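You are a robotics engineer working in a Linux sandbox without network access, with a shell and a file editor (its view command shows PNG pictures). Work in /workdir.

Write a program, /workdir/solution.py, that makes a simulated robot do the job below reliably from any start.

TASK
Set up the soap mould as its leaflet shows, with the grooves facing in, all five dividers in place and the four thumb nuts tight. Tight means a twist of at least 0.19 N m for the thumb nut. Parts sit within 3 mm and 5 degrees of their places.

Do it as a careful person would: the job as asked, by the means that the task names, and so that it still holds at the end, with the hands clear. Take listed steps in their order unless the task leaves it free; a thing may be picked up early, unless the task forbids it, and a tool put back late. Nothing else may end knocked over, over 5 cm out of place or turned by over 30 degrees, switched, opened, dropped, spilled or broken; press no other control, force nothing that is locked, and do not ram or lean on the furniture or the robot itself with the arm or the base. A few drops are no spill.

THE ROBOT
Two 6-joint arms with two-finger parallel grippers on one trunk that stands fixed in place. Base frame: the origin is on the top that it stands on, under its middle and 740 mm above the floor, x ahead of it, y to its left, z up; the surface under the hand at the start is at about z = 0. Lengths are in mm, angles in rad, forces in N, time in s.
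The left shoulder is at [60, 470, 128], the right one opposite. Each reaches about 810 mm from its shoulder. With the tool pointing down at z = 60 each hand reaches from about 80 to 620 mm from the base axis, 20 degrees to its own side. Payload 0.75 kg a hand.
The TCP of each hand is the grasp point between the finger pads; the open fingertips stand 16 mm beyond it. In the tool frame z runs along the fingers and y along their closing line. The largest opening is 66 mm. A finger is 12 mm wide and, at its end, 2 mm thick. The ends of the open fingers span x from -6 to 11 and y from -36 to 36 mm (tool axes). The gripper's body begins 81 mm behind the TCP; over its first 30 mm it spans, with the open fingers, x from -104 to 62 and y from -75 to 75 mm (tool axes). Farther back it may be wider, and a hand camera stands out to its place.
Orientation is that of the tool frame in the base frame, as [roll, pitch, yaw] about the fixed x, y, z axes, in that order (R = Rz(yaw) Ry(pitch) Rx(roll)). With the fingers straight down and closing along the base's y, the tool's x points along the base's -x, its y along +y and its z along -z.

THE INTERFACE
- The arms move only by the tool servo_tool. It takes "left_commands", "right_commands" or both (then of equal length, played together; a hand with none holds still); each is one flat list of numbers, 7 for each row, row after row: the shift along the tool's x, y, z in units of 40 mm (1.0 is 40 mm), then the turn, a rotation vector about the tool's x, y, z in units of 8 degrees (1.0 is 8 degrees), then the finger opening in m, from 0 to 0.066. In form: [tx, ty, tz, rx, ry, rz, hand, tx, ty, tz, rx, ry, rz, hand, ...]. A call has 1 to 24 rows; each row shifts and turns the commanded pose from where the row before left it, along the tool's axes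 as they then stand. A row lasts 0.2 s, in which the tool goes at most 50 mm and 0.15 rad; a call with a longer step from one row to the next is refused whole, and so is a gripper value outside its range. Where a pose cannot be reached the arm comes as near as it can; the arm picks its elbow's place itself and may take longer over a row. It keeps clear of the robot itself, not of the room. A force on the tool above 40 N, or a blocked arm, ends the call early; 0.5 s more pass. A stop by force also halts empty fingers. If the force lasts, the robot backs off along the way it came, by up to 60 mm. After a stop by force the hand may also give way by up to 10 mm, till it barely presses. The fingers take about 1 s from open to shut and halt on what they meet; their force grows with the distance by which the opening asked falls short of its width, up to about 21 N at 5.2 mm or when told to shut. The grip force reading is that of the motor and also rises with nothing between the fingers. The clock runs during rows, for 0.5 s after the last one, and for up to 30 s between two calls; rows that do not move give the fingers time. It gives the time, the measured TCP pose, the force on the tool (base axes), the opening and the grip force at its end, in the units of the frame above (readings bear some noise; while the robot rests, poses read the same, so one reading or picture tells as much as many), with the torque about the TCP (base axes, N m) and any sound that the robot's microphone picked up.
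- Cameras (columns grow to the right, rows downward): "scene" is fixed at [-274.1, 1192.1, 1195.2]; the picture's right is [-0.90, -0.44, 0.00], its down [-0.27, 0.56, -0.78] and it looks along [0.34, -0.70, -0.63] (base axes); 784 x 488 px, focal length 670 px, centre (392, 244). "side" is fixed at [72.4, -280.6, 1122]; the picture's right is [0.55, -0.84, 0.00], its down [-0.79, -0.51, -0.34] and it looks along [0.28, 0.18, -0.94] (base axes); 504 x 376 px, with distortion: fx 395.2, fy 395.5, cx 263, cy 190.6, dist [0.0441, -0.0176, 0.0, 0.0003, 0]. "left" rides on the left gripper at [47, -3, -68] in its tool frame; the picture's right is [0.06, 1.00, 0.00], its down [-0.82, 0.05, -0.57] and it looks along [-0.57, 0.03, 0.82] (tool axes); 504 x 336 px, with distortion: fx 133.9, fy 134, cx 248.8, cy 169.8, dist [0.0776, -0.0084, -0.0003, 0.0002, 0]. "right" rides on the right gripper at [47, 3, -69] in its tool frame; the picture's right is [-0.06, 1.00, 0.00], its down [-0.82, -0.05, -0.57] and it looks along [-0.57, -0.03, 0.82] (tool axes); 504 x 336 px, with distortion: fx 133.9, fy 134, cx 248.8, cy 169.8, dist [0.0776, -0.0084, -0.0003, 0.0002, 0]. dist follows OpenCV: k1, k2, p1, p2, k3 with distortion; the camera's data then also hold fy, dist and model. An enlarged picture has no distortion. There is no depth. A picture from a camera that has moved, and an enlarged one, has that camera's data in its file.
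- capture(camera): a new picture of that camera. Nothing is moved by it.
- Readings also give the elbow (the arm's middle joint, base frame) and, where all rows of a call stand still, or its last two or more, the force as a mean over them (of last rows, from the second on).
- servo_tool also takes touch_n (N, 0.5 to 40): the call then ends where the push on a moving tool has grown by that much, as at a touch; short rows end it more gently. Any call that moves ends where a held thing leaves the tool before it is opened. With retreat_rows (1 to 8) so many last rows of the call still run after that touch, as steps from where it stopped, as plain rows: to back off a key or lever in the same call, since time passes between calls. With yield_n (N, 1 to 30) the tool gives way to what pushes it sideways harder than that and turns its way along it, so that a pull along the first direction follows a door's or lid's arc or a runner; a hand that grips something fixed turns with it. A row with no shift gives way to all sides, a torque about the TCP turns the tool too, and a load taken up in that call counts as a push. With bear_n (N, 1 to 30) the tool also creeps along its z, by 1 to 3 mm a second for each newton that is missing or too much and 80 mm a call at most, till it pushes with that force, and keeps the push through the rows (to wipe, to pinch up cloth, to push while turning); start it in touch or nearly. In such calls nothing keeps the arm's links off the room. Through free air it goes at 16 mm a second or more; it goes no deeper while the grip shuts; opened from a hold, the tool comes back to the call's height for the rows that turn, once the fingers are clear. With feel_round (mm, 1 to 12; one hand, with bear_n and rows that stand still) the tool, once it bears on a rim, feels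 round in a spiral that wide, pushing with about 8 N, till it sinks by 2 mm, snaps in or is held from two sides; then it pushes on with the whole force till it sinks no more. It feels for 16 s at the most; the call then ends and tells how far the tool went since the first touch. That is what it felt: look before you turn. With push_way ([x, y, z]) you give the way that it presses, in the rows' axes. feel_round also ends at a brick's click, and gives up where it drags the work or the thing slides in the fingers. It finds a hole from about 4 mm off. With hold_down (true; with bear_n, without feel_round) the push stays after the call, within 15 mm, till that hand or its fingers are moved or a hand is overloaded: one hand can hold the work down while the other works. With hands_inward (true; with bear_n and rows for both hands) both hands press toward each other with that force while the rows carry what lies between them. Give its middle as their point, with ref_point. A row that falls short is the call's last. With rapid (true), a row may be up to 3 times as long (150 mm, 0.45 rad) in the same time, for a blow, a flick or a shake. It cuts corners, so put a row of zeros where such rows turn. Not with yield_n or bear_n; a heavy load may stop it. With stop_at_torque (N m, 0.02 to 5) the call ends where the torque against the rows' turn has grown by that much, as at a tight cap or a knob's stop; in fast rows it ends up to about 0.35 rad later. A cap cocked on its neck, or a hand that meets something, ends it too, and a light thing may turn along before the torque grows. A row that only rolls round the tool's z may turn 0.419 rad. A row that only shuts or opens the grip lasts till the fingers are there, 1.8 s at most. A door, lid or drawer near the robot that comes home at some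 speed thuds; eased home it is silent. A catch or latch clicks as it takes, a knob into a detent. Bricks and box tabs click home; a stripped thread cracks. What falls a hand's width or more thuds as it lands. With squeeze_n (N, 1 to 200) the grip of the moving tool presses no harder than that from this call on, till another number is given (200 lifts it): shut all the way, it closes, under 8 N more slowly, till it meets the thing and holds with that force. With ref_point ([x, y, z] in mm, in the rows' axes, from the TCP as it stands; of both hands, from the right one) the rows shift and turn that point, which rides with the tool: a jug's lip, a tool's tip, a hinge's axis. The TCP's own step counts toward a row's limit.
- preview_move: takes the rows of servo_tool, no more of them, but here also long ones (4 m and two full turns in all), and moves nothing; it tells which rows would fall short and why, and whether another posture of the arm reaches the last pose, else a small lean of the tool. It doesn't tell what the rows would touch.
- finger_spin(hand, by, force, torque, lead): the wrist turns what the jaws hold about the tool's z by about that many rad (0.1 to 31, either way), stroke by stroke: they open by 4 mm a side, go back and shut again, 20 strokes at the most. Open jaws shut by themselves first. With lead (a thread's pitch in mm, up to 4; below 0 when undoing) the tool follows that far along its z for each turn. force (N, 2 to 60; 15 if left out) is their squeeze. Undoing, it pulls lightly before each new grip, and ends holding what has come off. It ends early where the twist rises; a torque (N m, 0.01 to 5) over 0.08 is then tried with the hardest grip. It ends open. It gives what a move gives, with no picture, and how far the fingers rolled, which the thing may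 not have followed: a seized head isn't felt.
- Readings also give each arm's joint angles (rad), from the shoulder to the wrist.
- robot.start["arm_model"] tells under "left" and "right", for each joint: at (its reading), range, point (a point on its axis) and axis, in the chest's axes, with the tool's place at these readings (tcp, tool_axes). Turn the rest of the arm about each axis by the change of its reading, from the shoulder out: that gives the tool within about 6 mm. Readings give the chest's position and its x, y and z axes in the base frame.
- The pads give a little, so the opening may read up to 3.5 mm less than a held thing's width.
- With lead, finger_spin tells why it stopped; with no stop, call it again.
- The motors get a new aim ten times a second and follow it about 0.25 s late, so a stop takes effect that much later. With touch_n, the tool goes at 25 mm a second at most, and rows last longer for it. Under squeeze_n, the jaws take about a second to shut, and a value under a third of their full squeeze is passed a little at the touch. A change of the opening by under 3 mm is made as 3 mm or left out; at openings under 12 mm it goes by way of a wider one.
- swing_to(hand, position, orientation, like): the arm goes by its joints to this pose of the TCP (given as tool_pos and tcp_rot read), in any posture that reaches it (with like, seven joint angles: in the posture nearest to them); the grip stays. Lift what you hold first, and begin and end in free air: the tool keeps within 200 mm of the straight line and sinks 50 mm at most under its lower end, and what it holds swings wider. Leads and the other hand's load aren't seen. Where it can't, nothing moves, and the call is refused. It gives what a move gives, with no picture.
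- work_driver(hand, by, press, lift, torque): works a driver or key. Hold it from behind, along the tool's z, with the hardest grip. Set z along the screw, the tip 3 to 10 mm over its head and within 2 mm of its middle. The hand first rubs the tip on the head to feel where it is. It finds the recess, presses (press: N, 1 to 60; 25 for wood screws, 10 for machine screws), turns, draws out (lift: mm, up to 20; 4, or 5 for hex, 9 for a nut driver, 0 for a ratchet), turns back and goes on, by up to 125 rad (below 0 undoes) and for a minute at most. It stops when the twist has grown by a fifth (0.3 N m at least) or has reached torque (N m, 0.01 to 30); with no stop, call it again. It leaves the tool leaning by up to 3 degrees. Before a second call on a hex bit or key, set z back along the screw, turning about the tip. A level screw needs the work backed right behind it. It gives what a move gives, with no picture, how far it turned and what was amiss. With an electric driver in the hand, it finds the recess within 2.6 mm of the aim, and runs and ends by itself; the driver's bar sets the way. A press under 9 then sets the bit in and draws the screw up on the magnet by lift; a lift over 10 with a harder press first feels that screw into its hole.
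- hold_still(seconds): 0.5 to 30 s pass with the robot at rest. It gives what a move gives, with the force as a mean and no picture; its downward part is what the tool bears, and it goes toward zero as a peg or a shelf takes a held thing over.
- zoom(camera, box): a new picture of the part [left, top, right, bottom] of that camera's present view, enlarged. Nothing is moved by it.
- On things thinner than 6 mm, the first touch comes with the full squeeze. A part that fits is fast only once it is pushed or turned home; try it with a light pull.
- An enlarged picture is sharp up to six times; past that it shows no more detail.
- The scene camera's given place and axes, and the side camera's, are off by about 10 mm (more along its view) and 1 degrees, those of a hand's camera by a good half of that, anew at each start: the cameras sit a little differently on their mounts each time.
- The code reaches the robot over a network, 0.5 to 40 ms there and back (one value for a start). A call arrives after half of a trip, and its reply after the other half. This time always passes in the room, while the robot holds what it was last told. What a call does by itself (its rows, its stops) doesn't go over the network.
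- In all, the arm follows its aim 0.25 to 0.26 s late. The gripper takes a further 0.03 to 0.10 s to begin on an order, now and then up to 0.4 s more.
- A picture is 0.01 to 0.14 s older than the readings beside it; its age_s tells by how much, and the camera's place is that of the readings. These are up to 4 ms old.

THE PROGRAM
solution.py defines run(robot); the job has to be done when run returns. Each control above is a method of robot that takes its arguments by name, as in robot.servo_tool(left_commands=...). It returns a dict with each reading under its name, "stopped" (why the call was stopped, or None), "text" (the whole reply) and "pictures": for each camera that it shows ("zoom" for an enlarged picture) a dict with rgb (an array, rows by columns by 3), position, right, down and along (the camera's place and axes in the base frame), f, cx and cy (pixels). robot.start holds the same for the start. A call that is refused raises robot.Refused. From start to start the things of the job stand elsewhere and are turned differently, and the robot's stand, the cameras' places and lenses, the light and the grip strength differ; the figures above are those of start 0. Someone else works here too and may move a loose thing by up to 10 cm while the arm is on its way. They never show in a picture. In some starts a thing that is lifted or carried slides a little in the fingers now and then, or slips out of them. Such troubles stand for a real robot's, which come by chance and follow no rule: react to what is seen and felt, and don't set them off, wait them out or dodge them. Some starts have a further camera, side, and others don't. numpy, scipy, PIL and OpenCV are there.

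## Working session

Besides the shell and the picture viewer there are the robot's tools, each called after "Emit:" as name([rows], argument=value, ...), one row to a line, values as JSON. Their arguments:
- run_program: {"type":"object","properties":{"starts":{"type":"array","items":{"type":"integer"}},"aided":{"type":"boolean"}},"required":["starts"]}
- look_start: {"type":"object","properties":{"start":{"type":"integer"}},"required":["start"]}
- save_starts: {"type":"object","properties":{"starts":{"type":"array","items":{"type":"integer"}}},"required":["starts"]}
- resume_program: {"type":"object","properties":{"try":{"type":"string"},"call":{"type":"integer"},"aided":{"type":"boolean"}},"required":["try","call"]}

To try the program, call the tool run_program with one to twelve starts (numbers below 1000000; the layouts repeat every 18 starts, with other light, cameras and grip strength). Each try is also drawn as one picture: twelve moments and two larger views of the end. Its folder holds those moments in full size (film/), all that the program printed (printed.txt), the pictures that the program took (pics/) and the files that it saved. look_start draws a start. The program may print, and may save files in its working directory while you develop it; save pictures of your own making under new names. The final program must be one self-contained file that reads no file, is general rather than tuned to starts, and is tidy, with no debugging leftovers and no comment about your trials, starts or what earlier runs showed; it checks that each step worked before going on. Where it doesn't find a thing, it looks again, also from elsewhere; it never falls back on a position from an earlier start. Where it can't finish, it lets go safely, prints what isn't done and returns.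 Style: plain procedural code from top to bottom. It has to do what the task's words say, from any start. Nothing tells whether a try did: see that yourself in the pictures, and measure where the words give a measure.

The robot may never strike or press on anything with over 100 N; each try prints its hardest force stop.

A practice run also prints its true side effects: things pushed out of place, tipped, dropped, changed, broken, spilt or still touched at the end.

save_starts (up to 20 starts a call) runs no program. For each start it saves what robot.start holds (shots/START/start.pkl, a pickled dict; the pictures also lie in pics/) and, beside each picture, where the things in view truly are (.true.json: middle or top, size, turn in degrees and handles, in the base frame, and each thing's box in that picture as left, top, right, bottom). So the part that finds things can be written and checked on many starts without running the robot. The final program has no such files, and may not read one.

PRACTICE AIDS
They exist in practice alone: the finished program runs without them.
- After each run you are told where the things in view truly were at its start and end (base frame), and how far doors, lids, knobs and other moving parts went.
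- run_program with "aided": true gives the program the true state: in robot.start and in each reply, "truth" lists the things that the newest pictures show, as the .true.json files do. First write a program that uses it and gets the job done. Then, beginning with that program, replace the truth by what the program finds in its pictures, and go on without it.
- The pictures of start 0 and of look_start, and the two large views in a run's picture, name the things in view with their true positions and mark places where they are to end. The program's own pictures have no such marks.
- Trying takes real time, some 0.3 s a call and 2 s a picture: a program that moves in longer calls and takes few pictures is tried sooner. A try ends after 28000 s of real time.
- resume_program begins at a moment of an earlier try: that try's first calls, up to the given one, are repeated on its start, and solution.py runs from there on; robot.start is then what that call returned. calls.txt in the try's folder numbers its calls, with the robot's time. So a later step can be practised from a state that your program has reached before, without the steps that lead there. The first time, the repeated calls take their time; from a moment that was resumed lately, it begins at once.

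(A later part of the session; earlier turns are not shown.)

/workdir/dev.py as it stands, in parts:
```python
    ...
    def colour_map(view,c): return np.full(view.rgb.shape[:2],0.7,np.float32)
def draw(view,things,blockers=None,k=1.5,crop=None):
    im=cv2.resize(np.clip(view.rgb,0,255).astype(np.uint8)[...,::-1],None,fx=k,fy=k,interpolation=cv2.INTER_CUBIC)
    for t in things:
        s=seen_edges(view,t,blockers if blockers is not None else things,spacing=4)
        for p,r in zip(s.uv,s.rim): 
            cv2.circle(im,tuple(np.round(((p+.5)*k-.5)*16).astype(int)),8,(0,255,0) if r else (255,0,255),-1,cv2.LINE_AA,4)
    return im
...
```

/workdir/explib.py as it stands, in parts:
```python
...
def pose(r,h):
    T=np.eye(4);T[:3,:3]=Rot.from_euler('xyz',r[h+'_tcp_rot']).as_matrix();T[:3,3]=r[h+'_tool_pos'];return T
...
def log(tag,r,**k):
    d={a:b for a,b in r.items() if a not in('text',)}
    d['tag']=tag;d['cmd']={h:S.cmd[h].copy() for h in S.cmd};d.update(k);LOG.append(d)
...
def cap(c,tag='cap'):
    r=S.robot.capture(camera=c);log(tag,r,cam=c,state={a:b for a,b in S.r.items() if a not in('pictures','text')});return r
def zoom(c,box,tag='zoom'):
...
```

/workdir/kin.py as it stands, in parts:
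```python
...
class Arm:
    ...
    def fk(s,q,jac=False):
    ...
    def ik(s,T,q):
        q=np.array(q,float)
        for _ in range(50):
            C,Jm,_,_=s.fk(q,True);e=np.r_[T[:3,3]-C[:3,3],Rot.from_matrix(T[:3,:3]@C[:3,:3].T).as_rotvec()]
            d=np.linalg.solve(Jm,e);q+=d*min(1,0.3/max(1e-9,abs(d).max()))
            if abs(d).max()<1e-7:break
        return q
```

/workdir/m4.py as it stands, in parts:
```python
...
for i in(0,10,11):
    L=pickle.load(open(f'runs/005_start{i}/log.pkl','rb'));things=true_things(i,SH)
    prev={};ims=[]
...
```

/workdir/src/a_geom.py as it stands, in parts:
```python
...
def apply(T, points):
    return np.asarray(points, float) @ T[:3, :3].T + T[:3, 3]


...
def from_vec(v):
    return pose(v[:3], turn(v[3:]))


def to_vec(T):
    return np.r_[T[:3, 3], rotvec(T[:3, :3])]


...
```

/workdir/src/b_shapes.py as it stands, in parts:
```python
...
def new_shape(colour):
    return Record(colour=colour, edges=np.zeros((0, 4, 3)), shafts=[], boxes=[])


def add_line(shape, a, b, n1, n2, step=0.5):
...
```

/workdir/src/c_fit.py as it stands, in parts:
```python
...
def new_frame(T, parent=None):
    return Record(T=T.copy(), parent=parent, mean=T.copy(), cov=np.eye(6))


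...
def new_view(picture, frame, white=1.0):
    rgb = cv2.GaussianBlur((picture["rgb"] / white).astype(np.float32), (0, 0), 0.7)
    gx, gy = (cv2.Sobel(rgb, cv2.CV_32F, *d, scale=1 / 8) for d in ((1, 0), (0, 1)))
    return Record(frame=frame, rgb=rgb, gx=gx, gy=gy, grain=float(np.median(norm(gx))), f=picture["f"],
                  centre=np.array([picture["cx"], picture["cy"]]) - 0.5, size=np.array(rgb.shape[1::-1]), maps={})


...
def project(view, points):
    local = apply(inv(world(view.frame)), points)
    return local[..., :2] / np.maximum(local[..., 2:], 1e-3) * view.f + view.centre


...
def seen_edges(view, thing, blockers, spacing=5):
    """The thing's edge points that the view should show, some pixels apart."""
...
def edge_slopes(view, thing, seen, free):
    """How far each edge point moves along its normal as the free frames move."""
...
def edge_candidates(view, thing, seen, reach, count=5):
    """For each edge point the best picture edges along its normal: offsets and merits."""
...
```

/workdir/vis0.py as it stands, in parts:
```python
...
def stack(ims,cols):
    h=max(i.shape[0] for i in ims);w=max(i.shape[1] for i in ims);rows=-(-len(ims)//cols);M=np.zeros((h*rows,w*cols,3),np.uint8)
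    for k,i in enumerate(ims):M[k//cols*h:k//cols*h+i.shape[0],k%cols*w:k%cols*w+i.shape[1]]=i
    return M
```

```bash
cd /workdir; cat > m5.py <<'E'
from dev import *
from kin import Arm,J
from explib import pose as rpose
from scipy.optimize import least_squares
out=pickle.load(open('v/cal.pkl','rb'))
def grav(A,q):
    T,Jm,P,Ax=A.fk(q,True)
    pts=[(1,(P[1]+P[2])/2+(P[2]-P[1])*.2,.8),(2,P[2]+(P[4]-P[2])*.35,.32),(3,P[2]+(P[4]-P[2])*.85,.41),(4,(P[4]+P[5])/2,.12),(5,T[:3,3]-110*T[:3,2]+8*T[:3,0],.6)]
    return np.array([sum(np.cross(p-P[j],[0,0,-9.81*m])@Ax[j]/1000 for l,p,m in pts if l>=j) for j in range(6)])
for feats in [['off'],['off','g'],['off','g','dir'],['off','g','dir','base'],['off','g','dir','q'],['off','g','dir','sg']]:
  print(feats)
  for key in [k for k in out if isinstance(k,tuple)]:
    i,h=key;A=Arm(out[i],h);R=out[key]
    Q=np.array([np.array(r['st'][h+'_joint angles'])[J] for r in R]);G=np.array([grav(A,q) for q in Q]);dr=np.sign(np.diff(Q,axis=0,prepend=Q[:1]))
    Qr=np.array([A.ik(rpose(r['st'],h),q) for r,q in zip(R,Q)])
    F={'off':np.ones_like(Q),'g':G,'dir':dr,'q':Q-Q.mean(0),'sg':np.tanh(G/.05)}
    fs=[f for f in feats if f!='base']
    def res(x,raw=False):
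        M=from_vec(x[:6]*np.r_[1,1,1,.001,.001,.001]);B=from_vec(x[6:12]*np.r_[1,1,1,.001,.001,.001]*('base' in feats));dq=sum(F[f]*x[12+6*k:18+6*k]/1000 for k,f in enumerate(fs))
        e=np.array([to_vec(inv(r['C'])@B@A.fk(q+d)@r['M']@M) for r,q,d in zip(R,Qr,dq)])
        if raw:return e
        return np.r_[(e/np.r_[.5,.5,.5,.002,.002,.002]).ravel(),x[:3]/6,x[3:6]/12,x[6:12]/10,x[12:]/50]
    r=least_squares(res,np.zeros(12+6*len(fs)),loss='soft_l1',max_nfev=8);e=res(r.x,1)
    print('  ',key,'rms',np.sqrt((e**2).mean(0))/np.r_[1,1,1,DEG,DEG,DEG],*([] if feats[-1] not in('dir','sg') else ['M',r.x[:6].round(1),*[f'{f} {r.x[12+6*k:18+6*k].round(1)}' for k,f in enumerate(fs)]]))
print(np.abs(Qr-Q).mean(0)*1000)
E
time python3 m5.py
```

```text
['off']
   (0, 'left') rms [1.11 0.75 0.69 0.24 0.25 0.14]
   (0, 'right') rms [3.85 3.59 2.8  0.86 0.65 0.56]
   (10, 'left') rms [1.32 1.58 1.44 1.57 0.55 0.68]
   (10, 'right') rms [0.85 0.98 0.87 1.35 0.48 0.26]
   (11, 'left') rms [1.1  0.94 0.7  0.3  0.3  0.25]
   (11, 'right') rms [2.75 1.93 1.74 0.46 1.05 0.88]
['off', 'g']
   (0, 'left') rms [1.11 0.76 0.67 0.23 0.27 0.14]
   (0, 'right') rms [2.94 3.24 2.29 0.86 0.78 0.56]
   (10, 'left') rms [1.48 1.47 1.25 0.94 0.64 0.8 ]
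   (10, 'right') rms [0.96 0.98 1.02 0.5  0.78 0.61]
   (11, 'left') rms [1.07 0.91 0.67 0.29 0.3  0.25]
   (11, 'right') rms [2.34 1.9  1.63 0.44 0.99 0.87]
['off', 'g', 'dir']
   (0, 'left') rms [1.05 0.74 0.71 0.23 0.25 0.13] M [ 1.6 -0.4  2.2  6.1 -2.5 -5.2] off [-10.7  -1.7  -1.7  27.7  -4.6   4.5] g [  0.   -0.3   1.9   1.7 -14.3  -0.2] dir [ 0.3 -0.6 -0.8 -0.1 -0.4 -0.9]
   (0, 'right') rms [3.21 2.92 2.38 0.93 0.76 0.52] M [  0.3   6.  -12.4  12.2  -7.1   6.9] off [-33.3  41.4   0.5  59.8  52.2  10.4] g [-0.  -4.3 -4.5  3.3 -5.6  0.4] dir [-5.4 -4.2 -1.9 -3.1  5.1  1.1]
   (10, 'left') rms [1.56 1.76 1.49 1.14 0.43 0.88] M [ 7.2 -2.6  6.7 -0.2 -9.4 -3.5] off [-36.7  -6.5   0.  104.7  -2.6  -2.8] g [ 0.  -0.5  1.8  3.   2.9  0.2] dir [ 0.5 -0.2 -1.8 -3.4 -3.7  6.6]
   (10, 'right') rms [1.62 1.18 1.02 0.64 1.11 0.79] M [ -6.3  -3.    3.8 -10.5   5.3  -4.3] off [ 12.5   2.8  -0.2 -21.6   0.5  -7. ] g [-0.   0.8 -0.7  0.3 -0.1  0. ] dir [ 0.3 -1.3  0.  -3.6 -1.9  2.9]
   (11, 'left') rms [1.05 0.82 0.67 0.28 0.26 0.22] M [  3.5  -4.9   3.5 -10.2  15.9  -5.7] off [  9.9  -2.3  -0.3 -20.4  -5.8  13.7] g [ 0.   0.2  0.4 -0.1  0.9  0. ] dir [-0.8 -0.3 -1.  -0.5 -1.9 -3.1]
   (11, 'right') rms [2.5  2.02 1.28 0.4  1.02 0.93] M [ -4.8   0.2 -10.3  -2.   11.6 -11.6] off [  0.5   0.7   0.2  -5.3   4.  -16.4] g [ 0.   0.   1.  -0.3  0.1 -0. ] dir [-2.3 -2.3 -0.9 -0.6 -0.6 -1.2]
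['off', 'g', 'dir', 'base']
   (0, 'left') rms [0.95 0.76 1.05 0.29 0.27 0.15]
   (0, 'right') rms [1.46 1.06 1.12 0.22 0.34 0.34]
   (10, 'left') rms [1.99 2.4  1.73 0.88 0.47 0.52]
   (10, 'right') rms [0.92 0.61 0.83 0.39 0.74 0.56]
   (11, 'left') rms [0.69 0.65 0.5  0.18 0.18 0.15]
   (11, 'right') rms [0.97 0.84 0.82 0.49 1.66 1.71]
['off', 'g', 'dir', 'q']
   (0, 'left') rms [1.08 0.66 0.66 0.23 0.24 0.14]
   (0, 'right') rms [3.82 3.87 3.22 0.84 0.55 0.57]
   (10, 'left') rms [1.3  1.03 0.86 1.38 0.46 0.61]
   (10, 'right') rms [1.64 1.13 0.93 0.64 1.16 0.74]
   (11, 'left') rms [1.02 0.83 0.65 0.28 0.26 0.23]
   (11, 'right') rms [2.78 1.98 1.27 0.4  1.03 0.95]
['off', 'g', 'dir', 'sg']
   (0, 'left') rms [1.06 0.78 0.7  0.24 0.24 0.14] M [ 1.8 -0.3  2.2  5.  -3.  -3.4] off [-11.2  -0.5  -2.5  29.5  -5.8   5.5] g [  0.   -0.4   3.  -10.1  -9.5  -0.2] dir [ 0.3 -0.6 -0.8 -0.1 -0.8 -0.3] sg [-0.  -0.5 -2.5  0.9 -1.1 -1.1]
   (0, 'right') rms [3.75 3.74 3.17 0.81 0.58 0.47] M [  0.8  12.9 -21.3   4.8  -4.1  16.1] off [-29.5   8.1   1.4  25.3  16.4  15.7] g [-0.   0.6  4.6  0.4 -0.2 -0. ] dir [-3.4 -4.5 -1.7  6.6 -0.8 -5.2] sg [ 0.   8.1  1.4  1.  -2.7 -0. ]
   (10, 'left') rms [0.88 1.77 1.22 1.61 0.54 0.71] M [  7.    0.2   5.6  -7.6 -13.1 -16.9] off [-18.8  -2.8   0.8  47.4   0.2   6. ] g [-0.  -0.2  2.4  0.4  0.1  0. ] dir [-0.  -0.8 -3.9 -3.2 -2.1 -4.2] sg [-0.  -2.8  0.8  2.5 -0.6  0. ]
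   (10, 'right') rms [2.19 1.13 1.01 0.67 1.13 0.78] M [ -5.8  -2.8   3.9 -10.4   5.3  -4.1] off [ 12.8   2.5  -0.2 -20.9   0.6  -6.7] g [ 0.   0.6 -0.8  0.2 -0.1 -0. ] dir [-0.3 -1.1  0.3 -2.9 -2.3  2.9] sg [ 0.   2.5 -0.2  1.  -0.9 -0. ]
   (11, 'left') rms [1.02 0.82 0.67 0.28 0.27 0.22] M [  3.4  -4.9   3.5 -10.1  15.7  -5.8] off [ 10.   -1.8  -0.1 -20.6  -5.5  13.7] g [-0.   0.4  0.5  0.   0.5  0. ] dir [-0.9 -0.4 -1.2 -0.5 -1.2 -2.9] sg [-0.  -1.8 -0.1 -0.1  1.1  0.5]
   (11, 'right') rms [2.54 1.98 1.26 0.41 1.01 0.94] M [ -4.8   0.3 -10.5  -1.9  11.5 -11.7] off [  0.5   0.7   0.2  -5.3   3.9 -16.4] g [-0.  -0.   1.  -0.2  0.1 -0. ] dir [-2.1 -2.3 -1.  -1.  -0.5 -1.2] sg [-0.   0.7  0.2 -2.4  0.9 -0. ]
[0.7  1.07 0.91 0.73 0.95 0.81]
real	0m31.400s
user	0m31.489s
sys	0m0.044s
```

```bash
cd /workdir; python3 - <<'E'
s=open('m5.py').read()
s=s.replace("r=least_squares(res,np.zeros(12+6*len(fs)),loss='soft_l1',max_nfev=8);e=res(r.x,1)","""x=np.zeros(12+6*len(fs))
    for it in range(4):
        r0=res(x);Jx=np.array([(res(x+d)-r0)/.01 for d in .01*np.eye(len(x))]).T if it<2 else Jx
        w=np.ones(len(r0));dx=0*x
        for _ in range(8):
            dx=-np.linalg.lstsq(Jx*w[:,None],r0*w,rcond=None)[0];w=1/np.sqrt(np.maximum(1,abs(r0+Jx@dx)/2))
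        x+=dx
    r=Record(x=x);e=res(r.x,1)
    if feats==['off'] and key in((0,'right'),(11,'right')):
        M=from_vec(x[:6]*np.r_[1,1,1,.001,.001,.001])
        for rr,q,g,dd,ee in list(zip(R,Qr,G,dr,e))[:16]:print(q,((A.ik(rr['C']@inv(rr['M']@M),q)-q)*1000).round(0),g,ee[:3].round(1))""")
s=s.replace("['off','g','dir','q'],['off','g','dir','sg']]","['off','g','dir','sg']]").replace("not in('dir','sg')","not in('dir',)")
open('m5.py','w').write(s)
E
python3 m5.py
```

```text
['off']
   (0, 'left') rms [1.09 0.76 0.68 0.25 0.24 0.14]
[ 0.79  0.46  1.14 -0.41  1.5   1.08] [-31.  19. -39.  43.  66.  21.] [0.   7.15 3.48 0.2  0.   0.01] [-1.1 -1.1  1. ]
[0.4  0.29 1.51 0.12 1.17 0.41] [-27.  25. -43.  44.  77.  29.] [ 0.    6.27  3.44 -0.08  0.05 -0.01] [-2.6 -0.1 -0.1]
[0.13 0.15 1.66 0.12 1.61 0.87] [-21.  37. -55.  38.  83.  38.] [ 0.    5.25  3.19 -0.1  -0.19  0.01] [-5.8  0.3  0.3]
[ 1.13  0.15  1.63 -0.03  1.61  2.32] [-42.   9. -22.  37.  71.  13.] [ 0.    5.32  3.29 -0.01 -0.11  0.01] [-1.2 -4.2 -3.4]
[ 0.82 -0.13  1.8   0.01  1.38  2.73] [-48.  17. -25.  48.  67.   6.] [ 0.    3.98  3.55 -0.03  0.09 -0.  ] [-4.2 -1.3 -2.6]
[0.6  0.07 1.63 0.1  1.66 2.68] [-39.  29. -43.  39.  79.  17.] [ 0.    4.92  3.36 -0.08 -0.09  0.01] [-3.8  1.   0.3]
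[ 0.27 -0.16  1.88 -0.17  1.37  2.06] [-28.  36. -43.  42.  67.  27.] [ 0.    3.72  3.49  0.05  0.05 -0.01] [-3.   4.5 -0.1]
[ 0.21 -0.09  1.85  0.07  1.5   0.85] [-26.  33. -42.  40.  71.  31.] [ 0.    3.97  3.31 -0.08 -0.1   0.  ] [-3.8  0.  -2. ]
[ 0.98  0.12  1.49 -0.22  1.62  1.5 ] [-42.  14. -28.  43.  66.  13.] [ 0.    5.3   3.42  0.08 -0.05  0.  ] [ 1.1 -3.  -2.4]
[ 0.95  0.69  0.87 -0.22  1.52  0.65] [-30.  21. -48.  42.  81.  23.] [ 0.    8.16  3.47  0.1  -0.    0.01] [-0.8 -2.   2.6]
[ 1.24  0.25  1.41 -0.1   1.39  1.99] [-37.  -1. -11.  44.  64.  16.] [ 0.    6.14  3.54  0.01  0.07 -0.01] [ 3.4 -4.9 -0.8]
[0.42 0.48 0.98 0.05 1.77 0.76] [-24.  32. -59.  39.  82.  34.] [ 0.    7.12  3.37 -0.06 -0.08  0.  ] [-4.2  0.   1.5]
[0.69 0.47 1.17 0.11 1.36 1.41] [-29.  20. -42.  43.  79.  27.] [ 0.    7.28  3.54 -0.11  0.08 -0.01] [-0.5  0.3  2.4]
[ 0.99  0.48  1.09 -0.2   1.43  1.22] [-33.  10. -27.  46.  67.  22.] [ 0.    7.3   3.55  0.07  0.07 -0.  ] [ 1.2 -1.6  1.9]
[ 0.1  -0.32  2.17 -0.16  1.28 -0.11] [-23.  39. -38.  39.  63.  32.] [ 0.    2.57  3.31  0.09 -0.04  0.01] [-1.9 -1.9 -5. ]
[0.87 0.01 1.77 0.15 1.27 0.2 ] [-43.  11. -21.  47.  72.  12.] [ 0.    4.65  3.4  -0.1   0.   -0.01] [4.2 1.3 1.3]
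   (0, 'right') rms [2.96 2.64 2.09 0.21 0.3  0.23]
   (10, 'left') rms [1.07 1.37 0.93 0.15 0.12 0.09]
   (10, 'right') rms [0.95 0.9  0.83 0.12 0.18 0.15]
   (11, 'left') rms [1.01 0.84 0.75 0.22 0.2  0.21]
[ 0.91  0.64  0.94 -0.24  1.51  1.1 ] [ -4.   6. -16.  -2.  29. -58.] [0.   7.94 3.48 0.1  0.01 0.  ] [-0.1 -0.4  1.5]
[ 0.99  0.1   1.58 -0.16  1.33  1.49] [ -5.  10. -13.  -9.  22. -56.] [ 0.    5.28  3.52  0.05  0.07 -0.01] [-0.7  0.6 -1.4]
[ 1.14  0.09  1.69 -0.14  1.69  2.6 ] [ -9.   1.  -8.  -8.  20. -63.] [ 0.    4.96  3.24  0.06 -0.16  0.  ] [-0.8 -1.5 -1.1]
[0.39 0.33 1.3  0.2  1.83 0.92] [  1.  13. -25. -10.  33. -44.] [ 0.    6.29  3.25 -0.15 -0.21  0.01] [-2.4  0.   1.1]
[ 0.75  0.13  1.72 -0.22  1.28  0.31] [ -2.   9. -15.  -9.  27. -51.] [ 0.    5.23  3.3   0.11 -0.04  0.01] [-0.9 -0.2 -0.2]
[0.35 0.55 0.97 0.13 1.92 0.42] [  4.  16. -33. -14.  36. -47.] [ 0.    7.35  3.25 -0.09 -0.21  0.  ] [-3.6 -0.7  1.3]
[ 0.42  0.17  1.5   0.13  1.72 -0.32] [  1.  11. -21. -10.  31. -45.] [ 0.    5.44  3.27 -0.06 -0.18 -0.01] [-1.4 -1.7  0. ]
[ 0.54 -0.28  2.18  0.06  1.03 -0.05] [ -4.  15. -20.  -6.  33. -57.] [ 0.    2.87  3.36 -0.03  0.07 -0.  ] [ 0.1 -1.1 -0.8]
[ 0.35  0.23  1.52  0.37  1.54 -1.38] [ -3.  11. -19.  -7.  27. -44.] [ 0.    5.79  3.34 -0.17 -0.09 -0.01] [ 0.7 -0.5 -0.3]
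[ 0.74  0.31  1.25  0.19  1.36 -0.88] [ -5.   6. -13.  -2.  27. -56.] [ 0.    6.49  3.57 -0.08  0.1   0.  ] [-0.2 -0.1  0.2]
[ 0.49 -0.28  1.98  0.26  1.21 -0.38] [ -2.  14. -17.  -8.  23. -57.] [ 0.    3.04  3.54 -0.13  0.09 -0.01] [ 0.6 -0.7 -1.9]
[ 0.35  0.24  1.57  0.39  1.4  -1.74] [ -3.  12. -20.  -5.  30. -47.] [ 0.    5.87  3.36 -0.17 -0.03 -0.  ] [ 1.  -0.3 -0.6]
[ 1.08 -0.16  2.07 -0.13  1.27 -0.97] [-13.   4.  -7.  -4.  19. -64.] [ 0.    3.45  3.23  0.11 -0.05  0.  ] [0.5 2.5 0.3]
[ 0.51 -0.24  2.05  0.26  1.22 -1.42] [ -2.   6.  -8. -11.  21. -50.] [ 0.    3.14  3.44 -0.09  0.05  0.  ] [-0.8  0.8 -0.5]
[ 0.96  0.34  1.37 -0.05  1.24 -0.21] [ -6.  -1.  -3.  -4.  19. -60.] [0.   6.6  3.5  0.04 0.06 0.  ] [0.1 0.9 1.3]
[ 0.8   0.45  1.07 -0.13  1.58 -1.29] [ -3.  -1.  -3.  -7.  14. -49.] [0.   7.12 3.48 0.12 0.01 0.  ] [-0.9 -0.7  0.7]
   (11, 'right') rms [1.14 1.2  0.96 0.26 0.22 0.18]
['off', 'g']
   (0, 'left') rms [1.09 0.78 0.65 0.24 0.23 0.13]
   (0, 'right') rms [2.39 2.81 1.55 0.22 0.3  0.19]
   (10, 'left') rms [1.11 1.32 0.8  0.16 0.12 0.09]
   (10, 'right') rms [0.96 0.86 0.85 0.13 0.17 0.14]
   (11, 'left') rms [1.05 0.89 0.61 0.22 0.19 0.21]
   (11, 'right') rms [1.12 1.18 0.81 0.24 0.21 0.19]
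['off', 'g', 'dir']
   (0, 'left') rms [1.03 0.77 0.68 0.23 0.24 0.13] M [ 1.6 -0.7  2.5  5.5 -4.1 -4.4] off [-11.2  -0.8  -9.   28.5  -3.6   4.9] g [  0.   -0.4   3.8   3.  -10.1  -5.4] dir [ 0.3 -0.3 -0.7 -0.1 -0.4 -0.8]
   (0, 'right') rms [2.32 2.86 1.21 0.21 0.31 0.17] M [ 0.4  3.3 -9.9  4.7  1.4  3.2] off [-31.6  39.4 -60.1  42.2  67.3  23.3] g [-0.  -3.3  7.9 -6.1 14.6 23.1] dir [-2.1 -2.5 -3.6  0.7 -0.3 -1.9]
   (10, 'left') rms [0.89 1.31 0.84 0.16 0.11 0.08] M [ 6.7 -0.1  5.3  6.3 -5.4 -3. ] off [-31.4  -9.8  28.9  85.2  -5.7  -5.2] g [ -0.    0.2  -4.5  -5.4 -11.7  41.6] dir [ 0.6 -1.3 -2.6 -0.8 -2.   0.2]
   (10, 'right') rms [0.93 0.81 0.8  0.13 0.18 0.14] M [-7.6 -3.3  2.1 10.7  0.6  1.5] off [ 21.2  11.8 -12.6 -57.8   7.8  -8. ] g [ -0.   -0.1   1.3  -2.6  -8.4 -10. ] dir [-0.7 -0.4  0.   0.  -0.2 -0.7]
   (11, 'left') rms [0.96 0.77 0.63 0.18 0.17 0.16] M [ 3.9 -3.4  1.9 -6.9  9.4  2.4] off [ 11.7  -5.9  -4.1 -24.7 -15.8  28.3] g [  0.    0.6   4.2   6.3  -3.4 -30.3] dir [-1.1 -1.  -1.1 -1.4 -1.3 -2.9]
   (11, 'right') rms [1.   1.13 0.69 0.22 0.19 0.15] M [ -4.   -0.6  -8.7 -10.7   6.5  -0.6] off [ -4.2  12.1 -31.5  -6.1  22.2 -54.6] g [ -0.   -0.9   6.   -3.   -4.8 -25.8] dir [-1.4 -1.  -1.1 -2.  -0.4 -3.4]
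['off', 'g', 'dir', 'base']
   (0, 'left') rms [0.89 0.72 0.67 0.22 0.24 0.12]
   (0, 'right') rms [0.6  0.51 0.27 0.11 0.13 0.07]
   (10, 'left') rms [0.47 0.5  0.26 0.13 0.09 0.06]
   (10, 'right') rms [0.51 0.42 0.3  0.11 0.09 0.09]
   (11, 'left') rms [0.68 0.61 0.48 0.15 0.15 0.14]
   (11, 'right') rms [0.54 0.56 0.37 0.18 0.13 0.12]
['off', 'g', 'dir', 'sg']
   (0, 'left') rms [1.05 0.79 0.68 0.22 0.24 0.13]
   (0, 'right') rms [2.3  2.85 1.18 0.22 0.31 0.17]
   (10, 'left') rms [0.89 1.31 0.84 0.15 0.1  0.09]
   (10, 'right') rms [0.93 0.81 0.8  0.13 0.18 0.14]
   (11, 'left') rms [0.95 0.78 0.62 0.18 0.16 0.17]
   (11, 'right') rms [1.01 1.13 0.69 0.23 0.19 0.15]
[0.7  1.07 0.91 0.73 0.95 0.81]
```

```bash
cd /workdir
cat > m6.py <<'E'
from dev import *
from kin import Arm,J
from explib import pose as rpose
out=pickle.load(open('v/cal.pkl','rb'));MM={}
sc=np.r_[1,1,1,.001,.001,.001]
for key in [k for k in out if isinstance(k,tuple)]:
    i,h=key;A=Arm(out[i],h);R=out[key]
    Q=np.array([np.array(r['st'][h+'_joint angles'])[J] for r in R]);dr=np.sign(np.diff(Q,axis=0,prepend=Q[:1]))
    M0=pose(np.mean([r['M'][:3,3] for r in R],0),Rotation.from_matrix([r['M'][:3,:3] for r in R]).mean().as_matrix())
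    Qr=np.array([A.ik(r['given']@inv(M0),q) for r,q in zip(R,Q)])
    def res(x,raw=False):
        M=from_vec(x[:6]*sc);B=from_vec(x[6:12]*sc);dq=(x[12:18]+dr*x[18:24]+np.sin(Q[:,1:2])*x[24]*np.eye(6)[1])/1000
        e=np.array([to_vec(inv(r['C'])@B@A.fk(q+d)@M0@M) for r,q,d in zip(R,Qr,dq)])
        return e if raw else np.r_[(e/np.r_[.5,.5,.5,.002,.002,.002]).ravel(),x[:3]/6,x[3:6]/12,x[6:12]/15,x[12:18]/50,x[18:24]/3,x[24]/10]
    x=np.zeros(25)
    for it in range(3):
        r0=res(x);Jx=np.array([(res(x+d)-r0)/.01 for d in .01*np.eye(len(x))]).T;w=np.ones(len(r0))
        for _ in range(8):
            dx=-np.linalg.lstsq(Jx*w[:,None],r0*w,rcond=None)[0];w=1/np.sqrt(np.maximum(1,abs(r0+Jx@dx)/2))
        x+=dx
    cov=np.linalg.inv(Jx.T@Jx)[:6,:6]*sc*sc[:,None];MM[key]=(M0@from_vec(x[:6]*sc),cov)
    print(key,'rms',np.sqrt((res(x,1)**2).mean(0))/np.r_[1,1,1,DEG,DEG,DEG],'M',x[:6].round(1),'B',x[6:12].round(1),'off',x[12:18].round(0),'dir',x[18:].round(1))
    if i==0:print(M0.round(4).tolist())
F=dict(xa=6.01,ua=2.01,zt=16.01,xb=11.01,ub=13.01,xc=-6.01,uc=0.01,xd=-11.01,ud=2.01)
def fshape(s):
    sh=new_shape('black');P=lambda x,u,z:(x,s*u,z)
    add_line(sh,P(F['xa'],F['ua'],F['zt']),P(F['xb'],F['ub'],-15),X,s*Y+Z*.6-X*.3)
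    add_line(sh,P(F['xc'],F['uc'],F['zt']),P(F['xd'],F['ud'],-35),-s*Y+X*.4,-X)
    add_line(sh,P(F['xa']-2,F['uc'],F['zt']),P(F['xc'],F['uc'],F['zt']),-s*Y-Z*.2,Z)
    return sh
S=[]
for (i,h),(M,cov) in MM.items():
    L=pickle.load(open(f'runs/005_start{i}/log.pkl','rb'));fr=new_frame(M);fr.cov=cov
    S.append((fr,[(new_view(d['pictures']['zoom'],fr),d['state'][h+'_width']) for d in L if d['tag']=='finger' and d['cam']==h and d['state'][h+'_width']>10]));del L
keys=list(F)
for it,sg in enumerate([8,6,5,4,3,2,1.5,1,.8,.8]):
    n=6*len(S);H=np.zeros((n+len(keys),)*2);g=np.zeros(len(H));H[n:,n:]=np.eye(len(keys))*.05;ims=[]
    for a,(fr,V) in enumerate(S):
        I=np.linalg.inv(fr.cov);H[6*a:6*a+6,6*a:6*a+6]+=I;g[6*a:6*a+6]-=I@to_vec(inv(fr.mean)@fr.T)
        for v,w in V:
            T=[Record(shape=fshape(s),frame=new_frame(pose((0,s*w/2,0)))) for s in(-1,1)]
            for s_,t in zip((-1,1),T):
                s=seen_edges(v,t,[],3)
                if len(s.uv)<3:continue
                Jm=np.zeros((len(s.uv),len(H)));Jm[:,6*a:6*a+6]=edge_slopes(v,t,s,[fr])
                for j,k in enumerate(keys):
                    F[k]+=1e-5;e=fshape(s_).edges;F[k]-=1e-5
                    Jm[:,n+j]=((project(v,apply(t.frame.T,e[s.index,0]))-s.uv)*s.normal).sum(1)/1e-5
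                off,mer=edge_candidates(v,t,s,np.full(len(s.uv),3*sg+2));like=mer**2*np.exp(-.5*(off/sg)**2);sh=like/(like.sum(1,keepdims=True)+.1)
                H+=Jm.T@(Jm*(sh.sum(1)*.1)[:,None]);g+=Jm.T@((sh*off).sum(1)*.1)
            if it==9 and a in(1,4):ims.append(draw(v,T,[],1.2))
    d=np.linalg.solve(H,g)
    for a,(fr,V) in enumerate(S):fr.T=fr.T@from_vec(d[6*a:6*a+6])
    for k,x in zip(keys,d[n:]):F[k]+=x
print({k:(round(F[k],2),round(s,2)) for k,s in zip(keys,np.sqrt(np.diag(np.linalg.inv(H)))[n:])})
for fr,V in S:print(to_vec(inv(fr.mean)@fr.T)/np.r_[1,1,1,DEG,DEG,DEG])
cv2.imwrite('v/a.png',stack([ims[k] for k in(0,1,5,6,9,11)],3))
E
time python3 m6.py
```

```text
(0, 'left') rms [0.89 0.73 0.67 0.22 0.24 0.12] M [ 1.6 -1.3  2.5  6.3 -5.6 -4.9] B [ 0.6  2.8 -1.3  5.6  4.   0.6] off [-7. -5.  1. 28. -4.  9.] dir [-0.  -0.2 -0.3 -0.  -0.1 -0.9 -3.6]
[[0.0601, -0.8168, -0.5739, 47.3504], [0.9982, 0.0496, 0.0338, -2.9493], [0.0008, -0.5749, 0.8183, -68.3332], [0.0, 0.0, 0.0, 1.0]]
(0, 'right') rms [0.59 0.5  0.26 0.12 0.14 0.07] M [  0.8   2.9 -10.5   2.1   1.4   3.9] B [ 8.5 -3.1  0.4  1.7  7.1  2.6] off [-13.  -5.  -6.  39.  64.  44.] dir [-0.2  0.  -0.2  0.1 -0.6 -0.5 -2.9]
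[[-0.0594, -0.8168, -0.5739, 46.9282], [0.9982, -0.0484, -0.0344, 2.7422], [0.0003, -0.5749, 0.8182, -68.4752], [0.0, 0.0, 0.0, 1.0]]
(10, 'left') rms [0.46 0.49 0.26 0.14 0.1  0.06] M [ 6.3  0.1  6.3  6.9 -5.1 -4.8] B [ 1.1  4.3  0.7  0.6 -5.4  2.2] off [-27.   6.   0.  89.  -4.  -4.] dir [-0.1 -0.1 -0.4 -0.3 -0.3 -0.2 -1.5]
(10, 'right') rms [0.52 0.4  0.33 0.11 0.1  0.1 ] M [-8.  -2.5  2.3 12.5  1.6  2. ] B [ 0.3  1.6 -5.5 -9.  -1.1  1.5] off [ 14.  -1.  -3. -52.  10. -14.] dir [ 0.  -0.6 -0.4  0.2 -0.7 -0.4  0.2]
(11, 'left') rms [0.68 0.62 0.52 0.15 0.16 0.15] M [ 4.1 -3.6  2.4 -6.9  8.2  3. ] B [-1.6 -0.1 -0.1  6.5  2.   0.1] off [  7.  -6.  15. -23. -23.  25.] dir [-1.  -1.1 -1.4 -1.4 -1.2 -2.8  0.7]
(11, 'right') rms [0.55 0.56 0.37 0.18 0.13 0.12] M [ -3.7  -1.3  -8.1 -11.5   4.3   0.5] B [ 2.9 -2.  -1.2 -6.   6.2  1.5] off [  3.  -7.  -1.  -5.  20. -48.] dir [-0.2 -1.  -1.5 -1.1 -0.8 -2.6 -1.9]
{'xa': (np.float64(8.49), np.float64(0.4)), 'ua': (np.float64(1.23), np.float64(1.01)), 'zt': (np.float64(15.37), np.float64(0.43)), 'xb': (np.float64(14.4), np.float64(0.3)), 'ub': (np.float64(15.04), np.float64(0.75)), 'xc': (np.float64(-1.6), np.float64(0.27)), 'uc': (np.float64(-0.12), np.float64(0.1)), 'xd': (np.float64(-20.2), np.float64(0.3)), 'ud': (np.float64(5.09), np.float64(0.11))}
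[ 0.41  0.36  0.21 -0.02 -0.23  0.35]
[ 0.07 -0.04  0.09 -0.   -0.03  0.05]
[-0.02 -0.05 -0.12  0.    0.05 -0.06]
[ 0.14 -0.48  0.43  0.01 -0.23  0.3 ]
[ 0.44 -0.22  0.21  0.   -0.18  0.28]
[ 0.1   0.55 -0.63 -0.01 -0.12  0.17]
real	0m5.087s
user	0m4.889s
sys	0m0.397s
```

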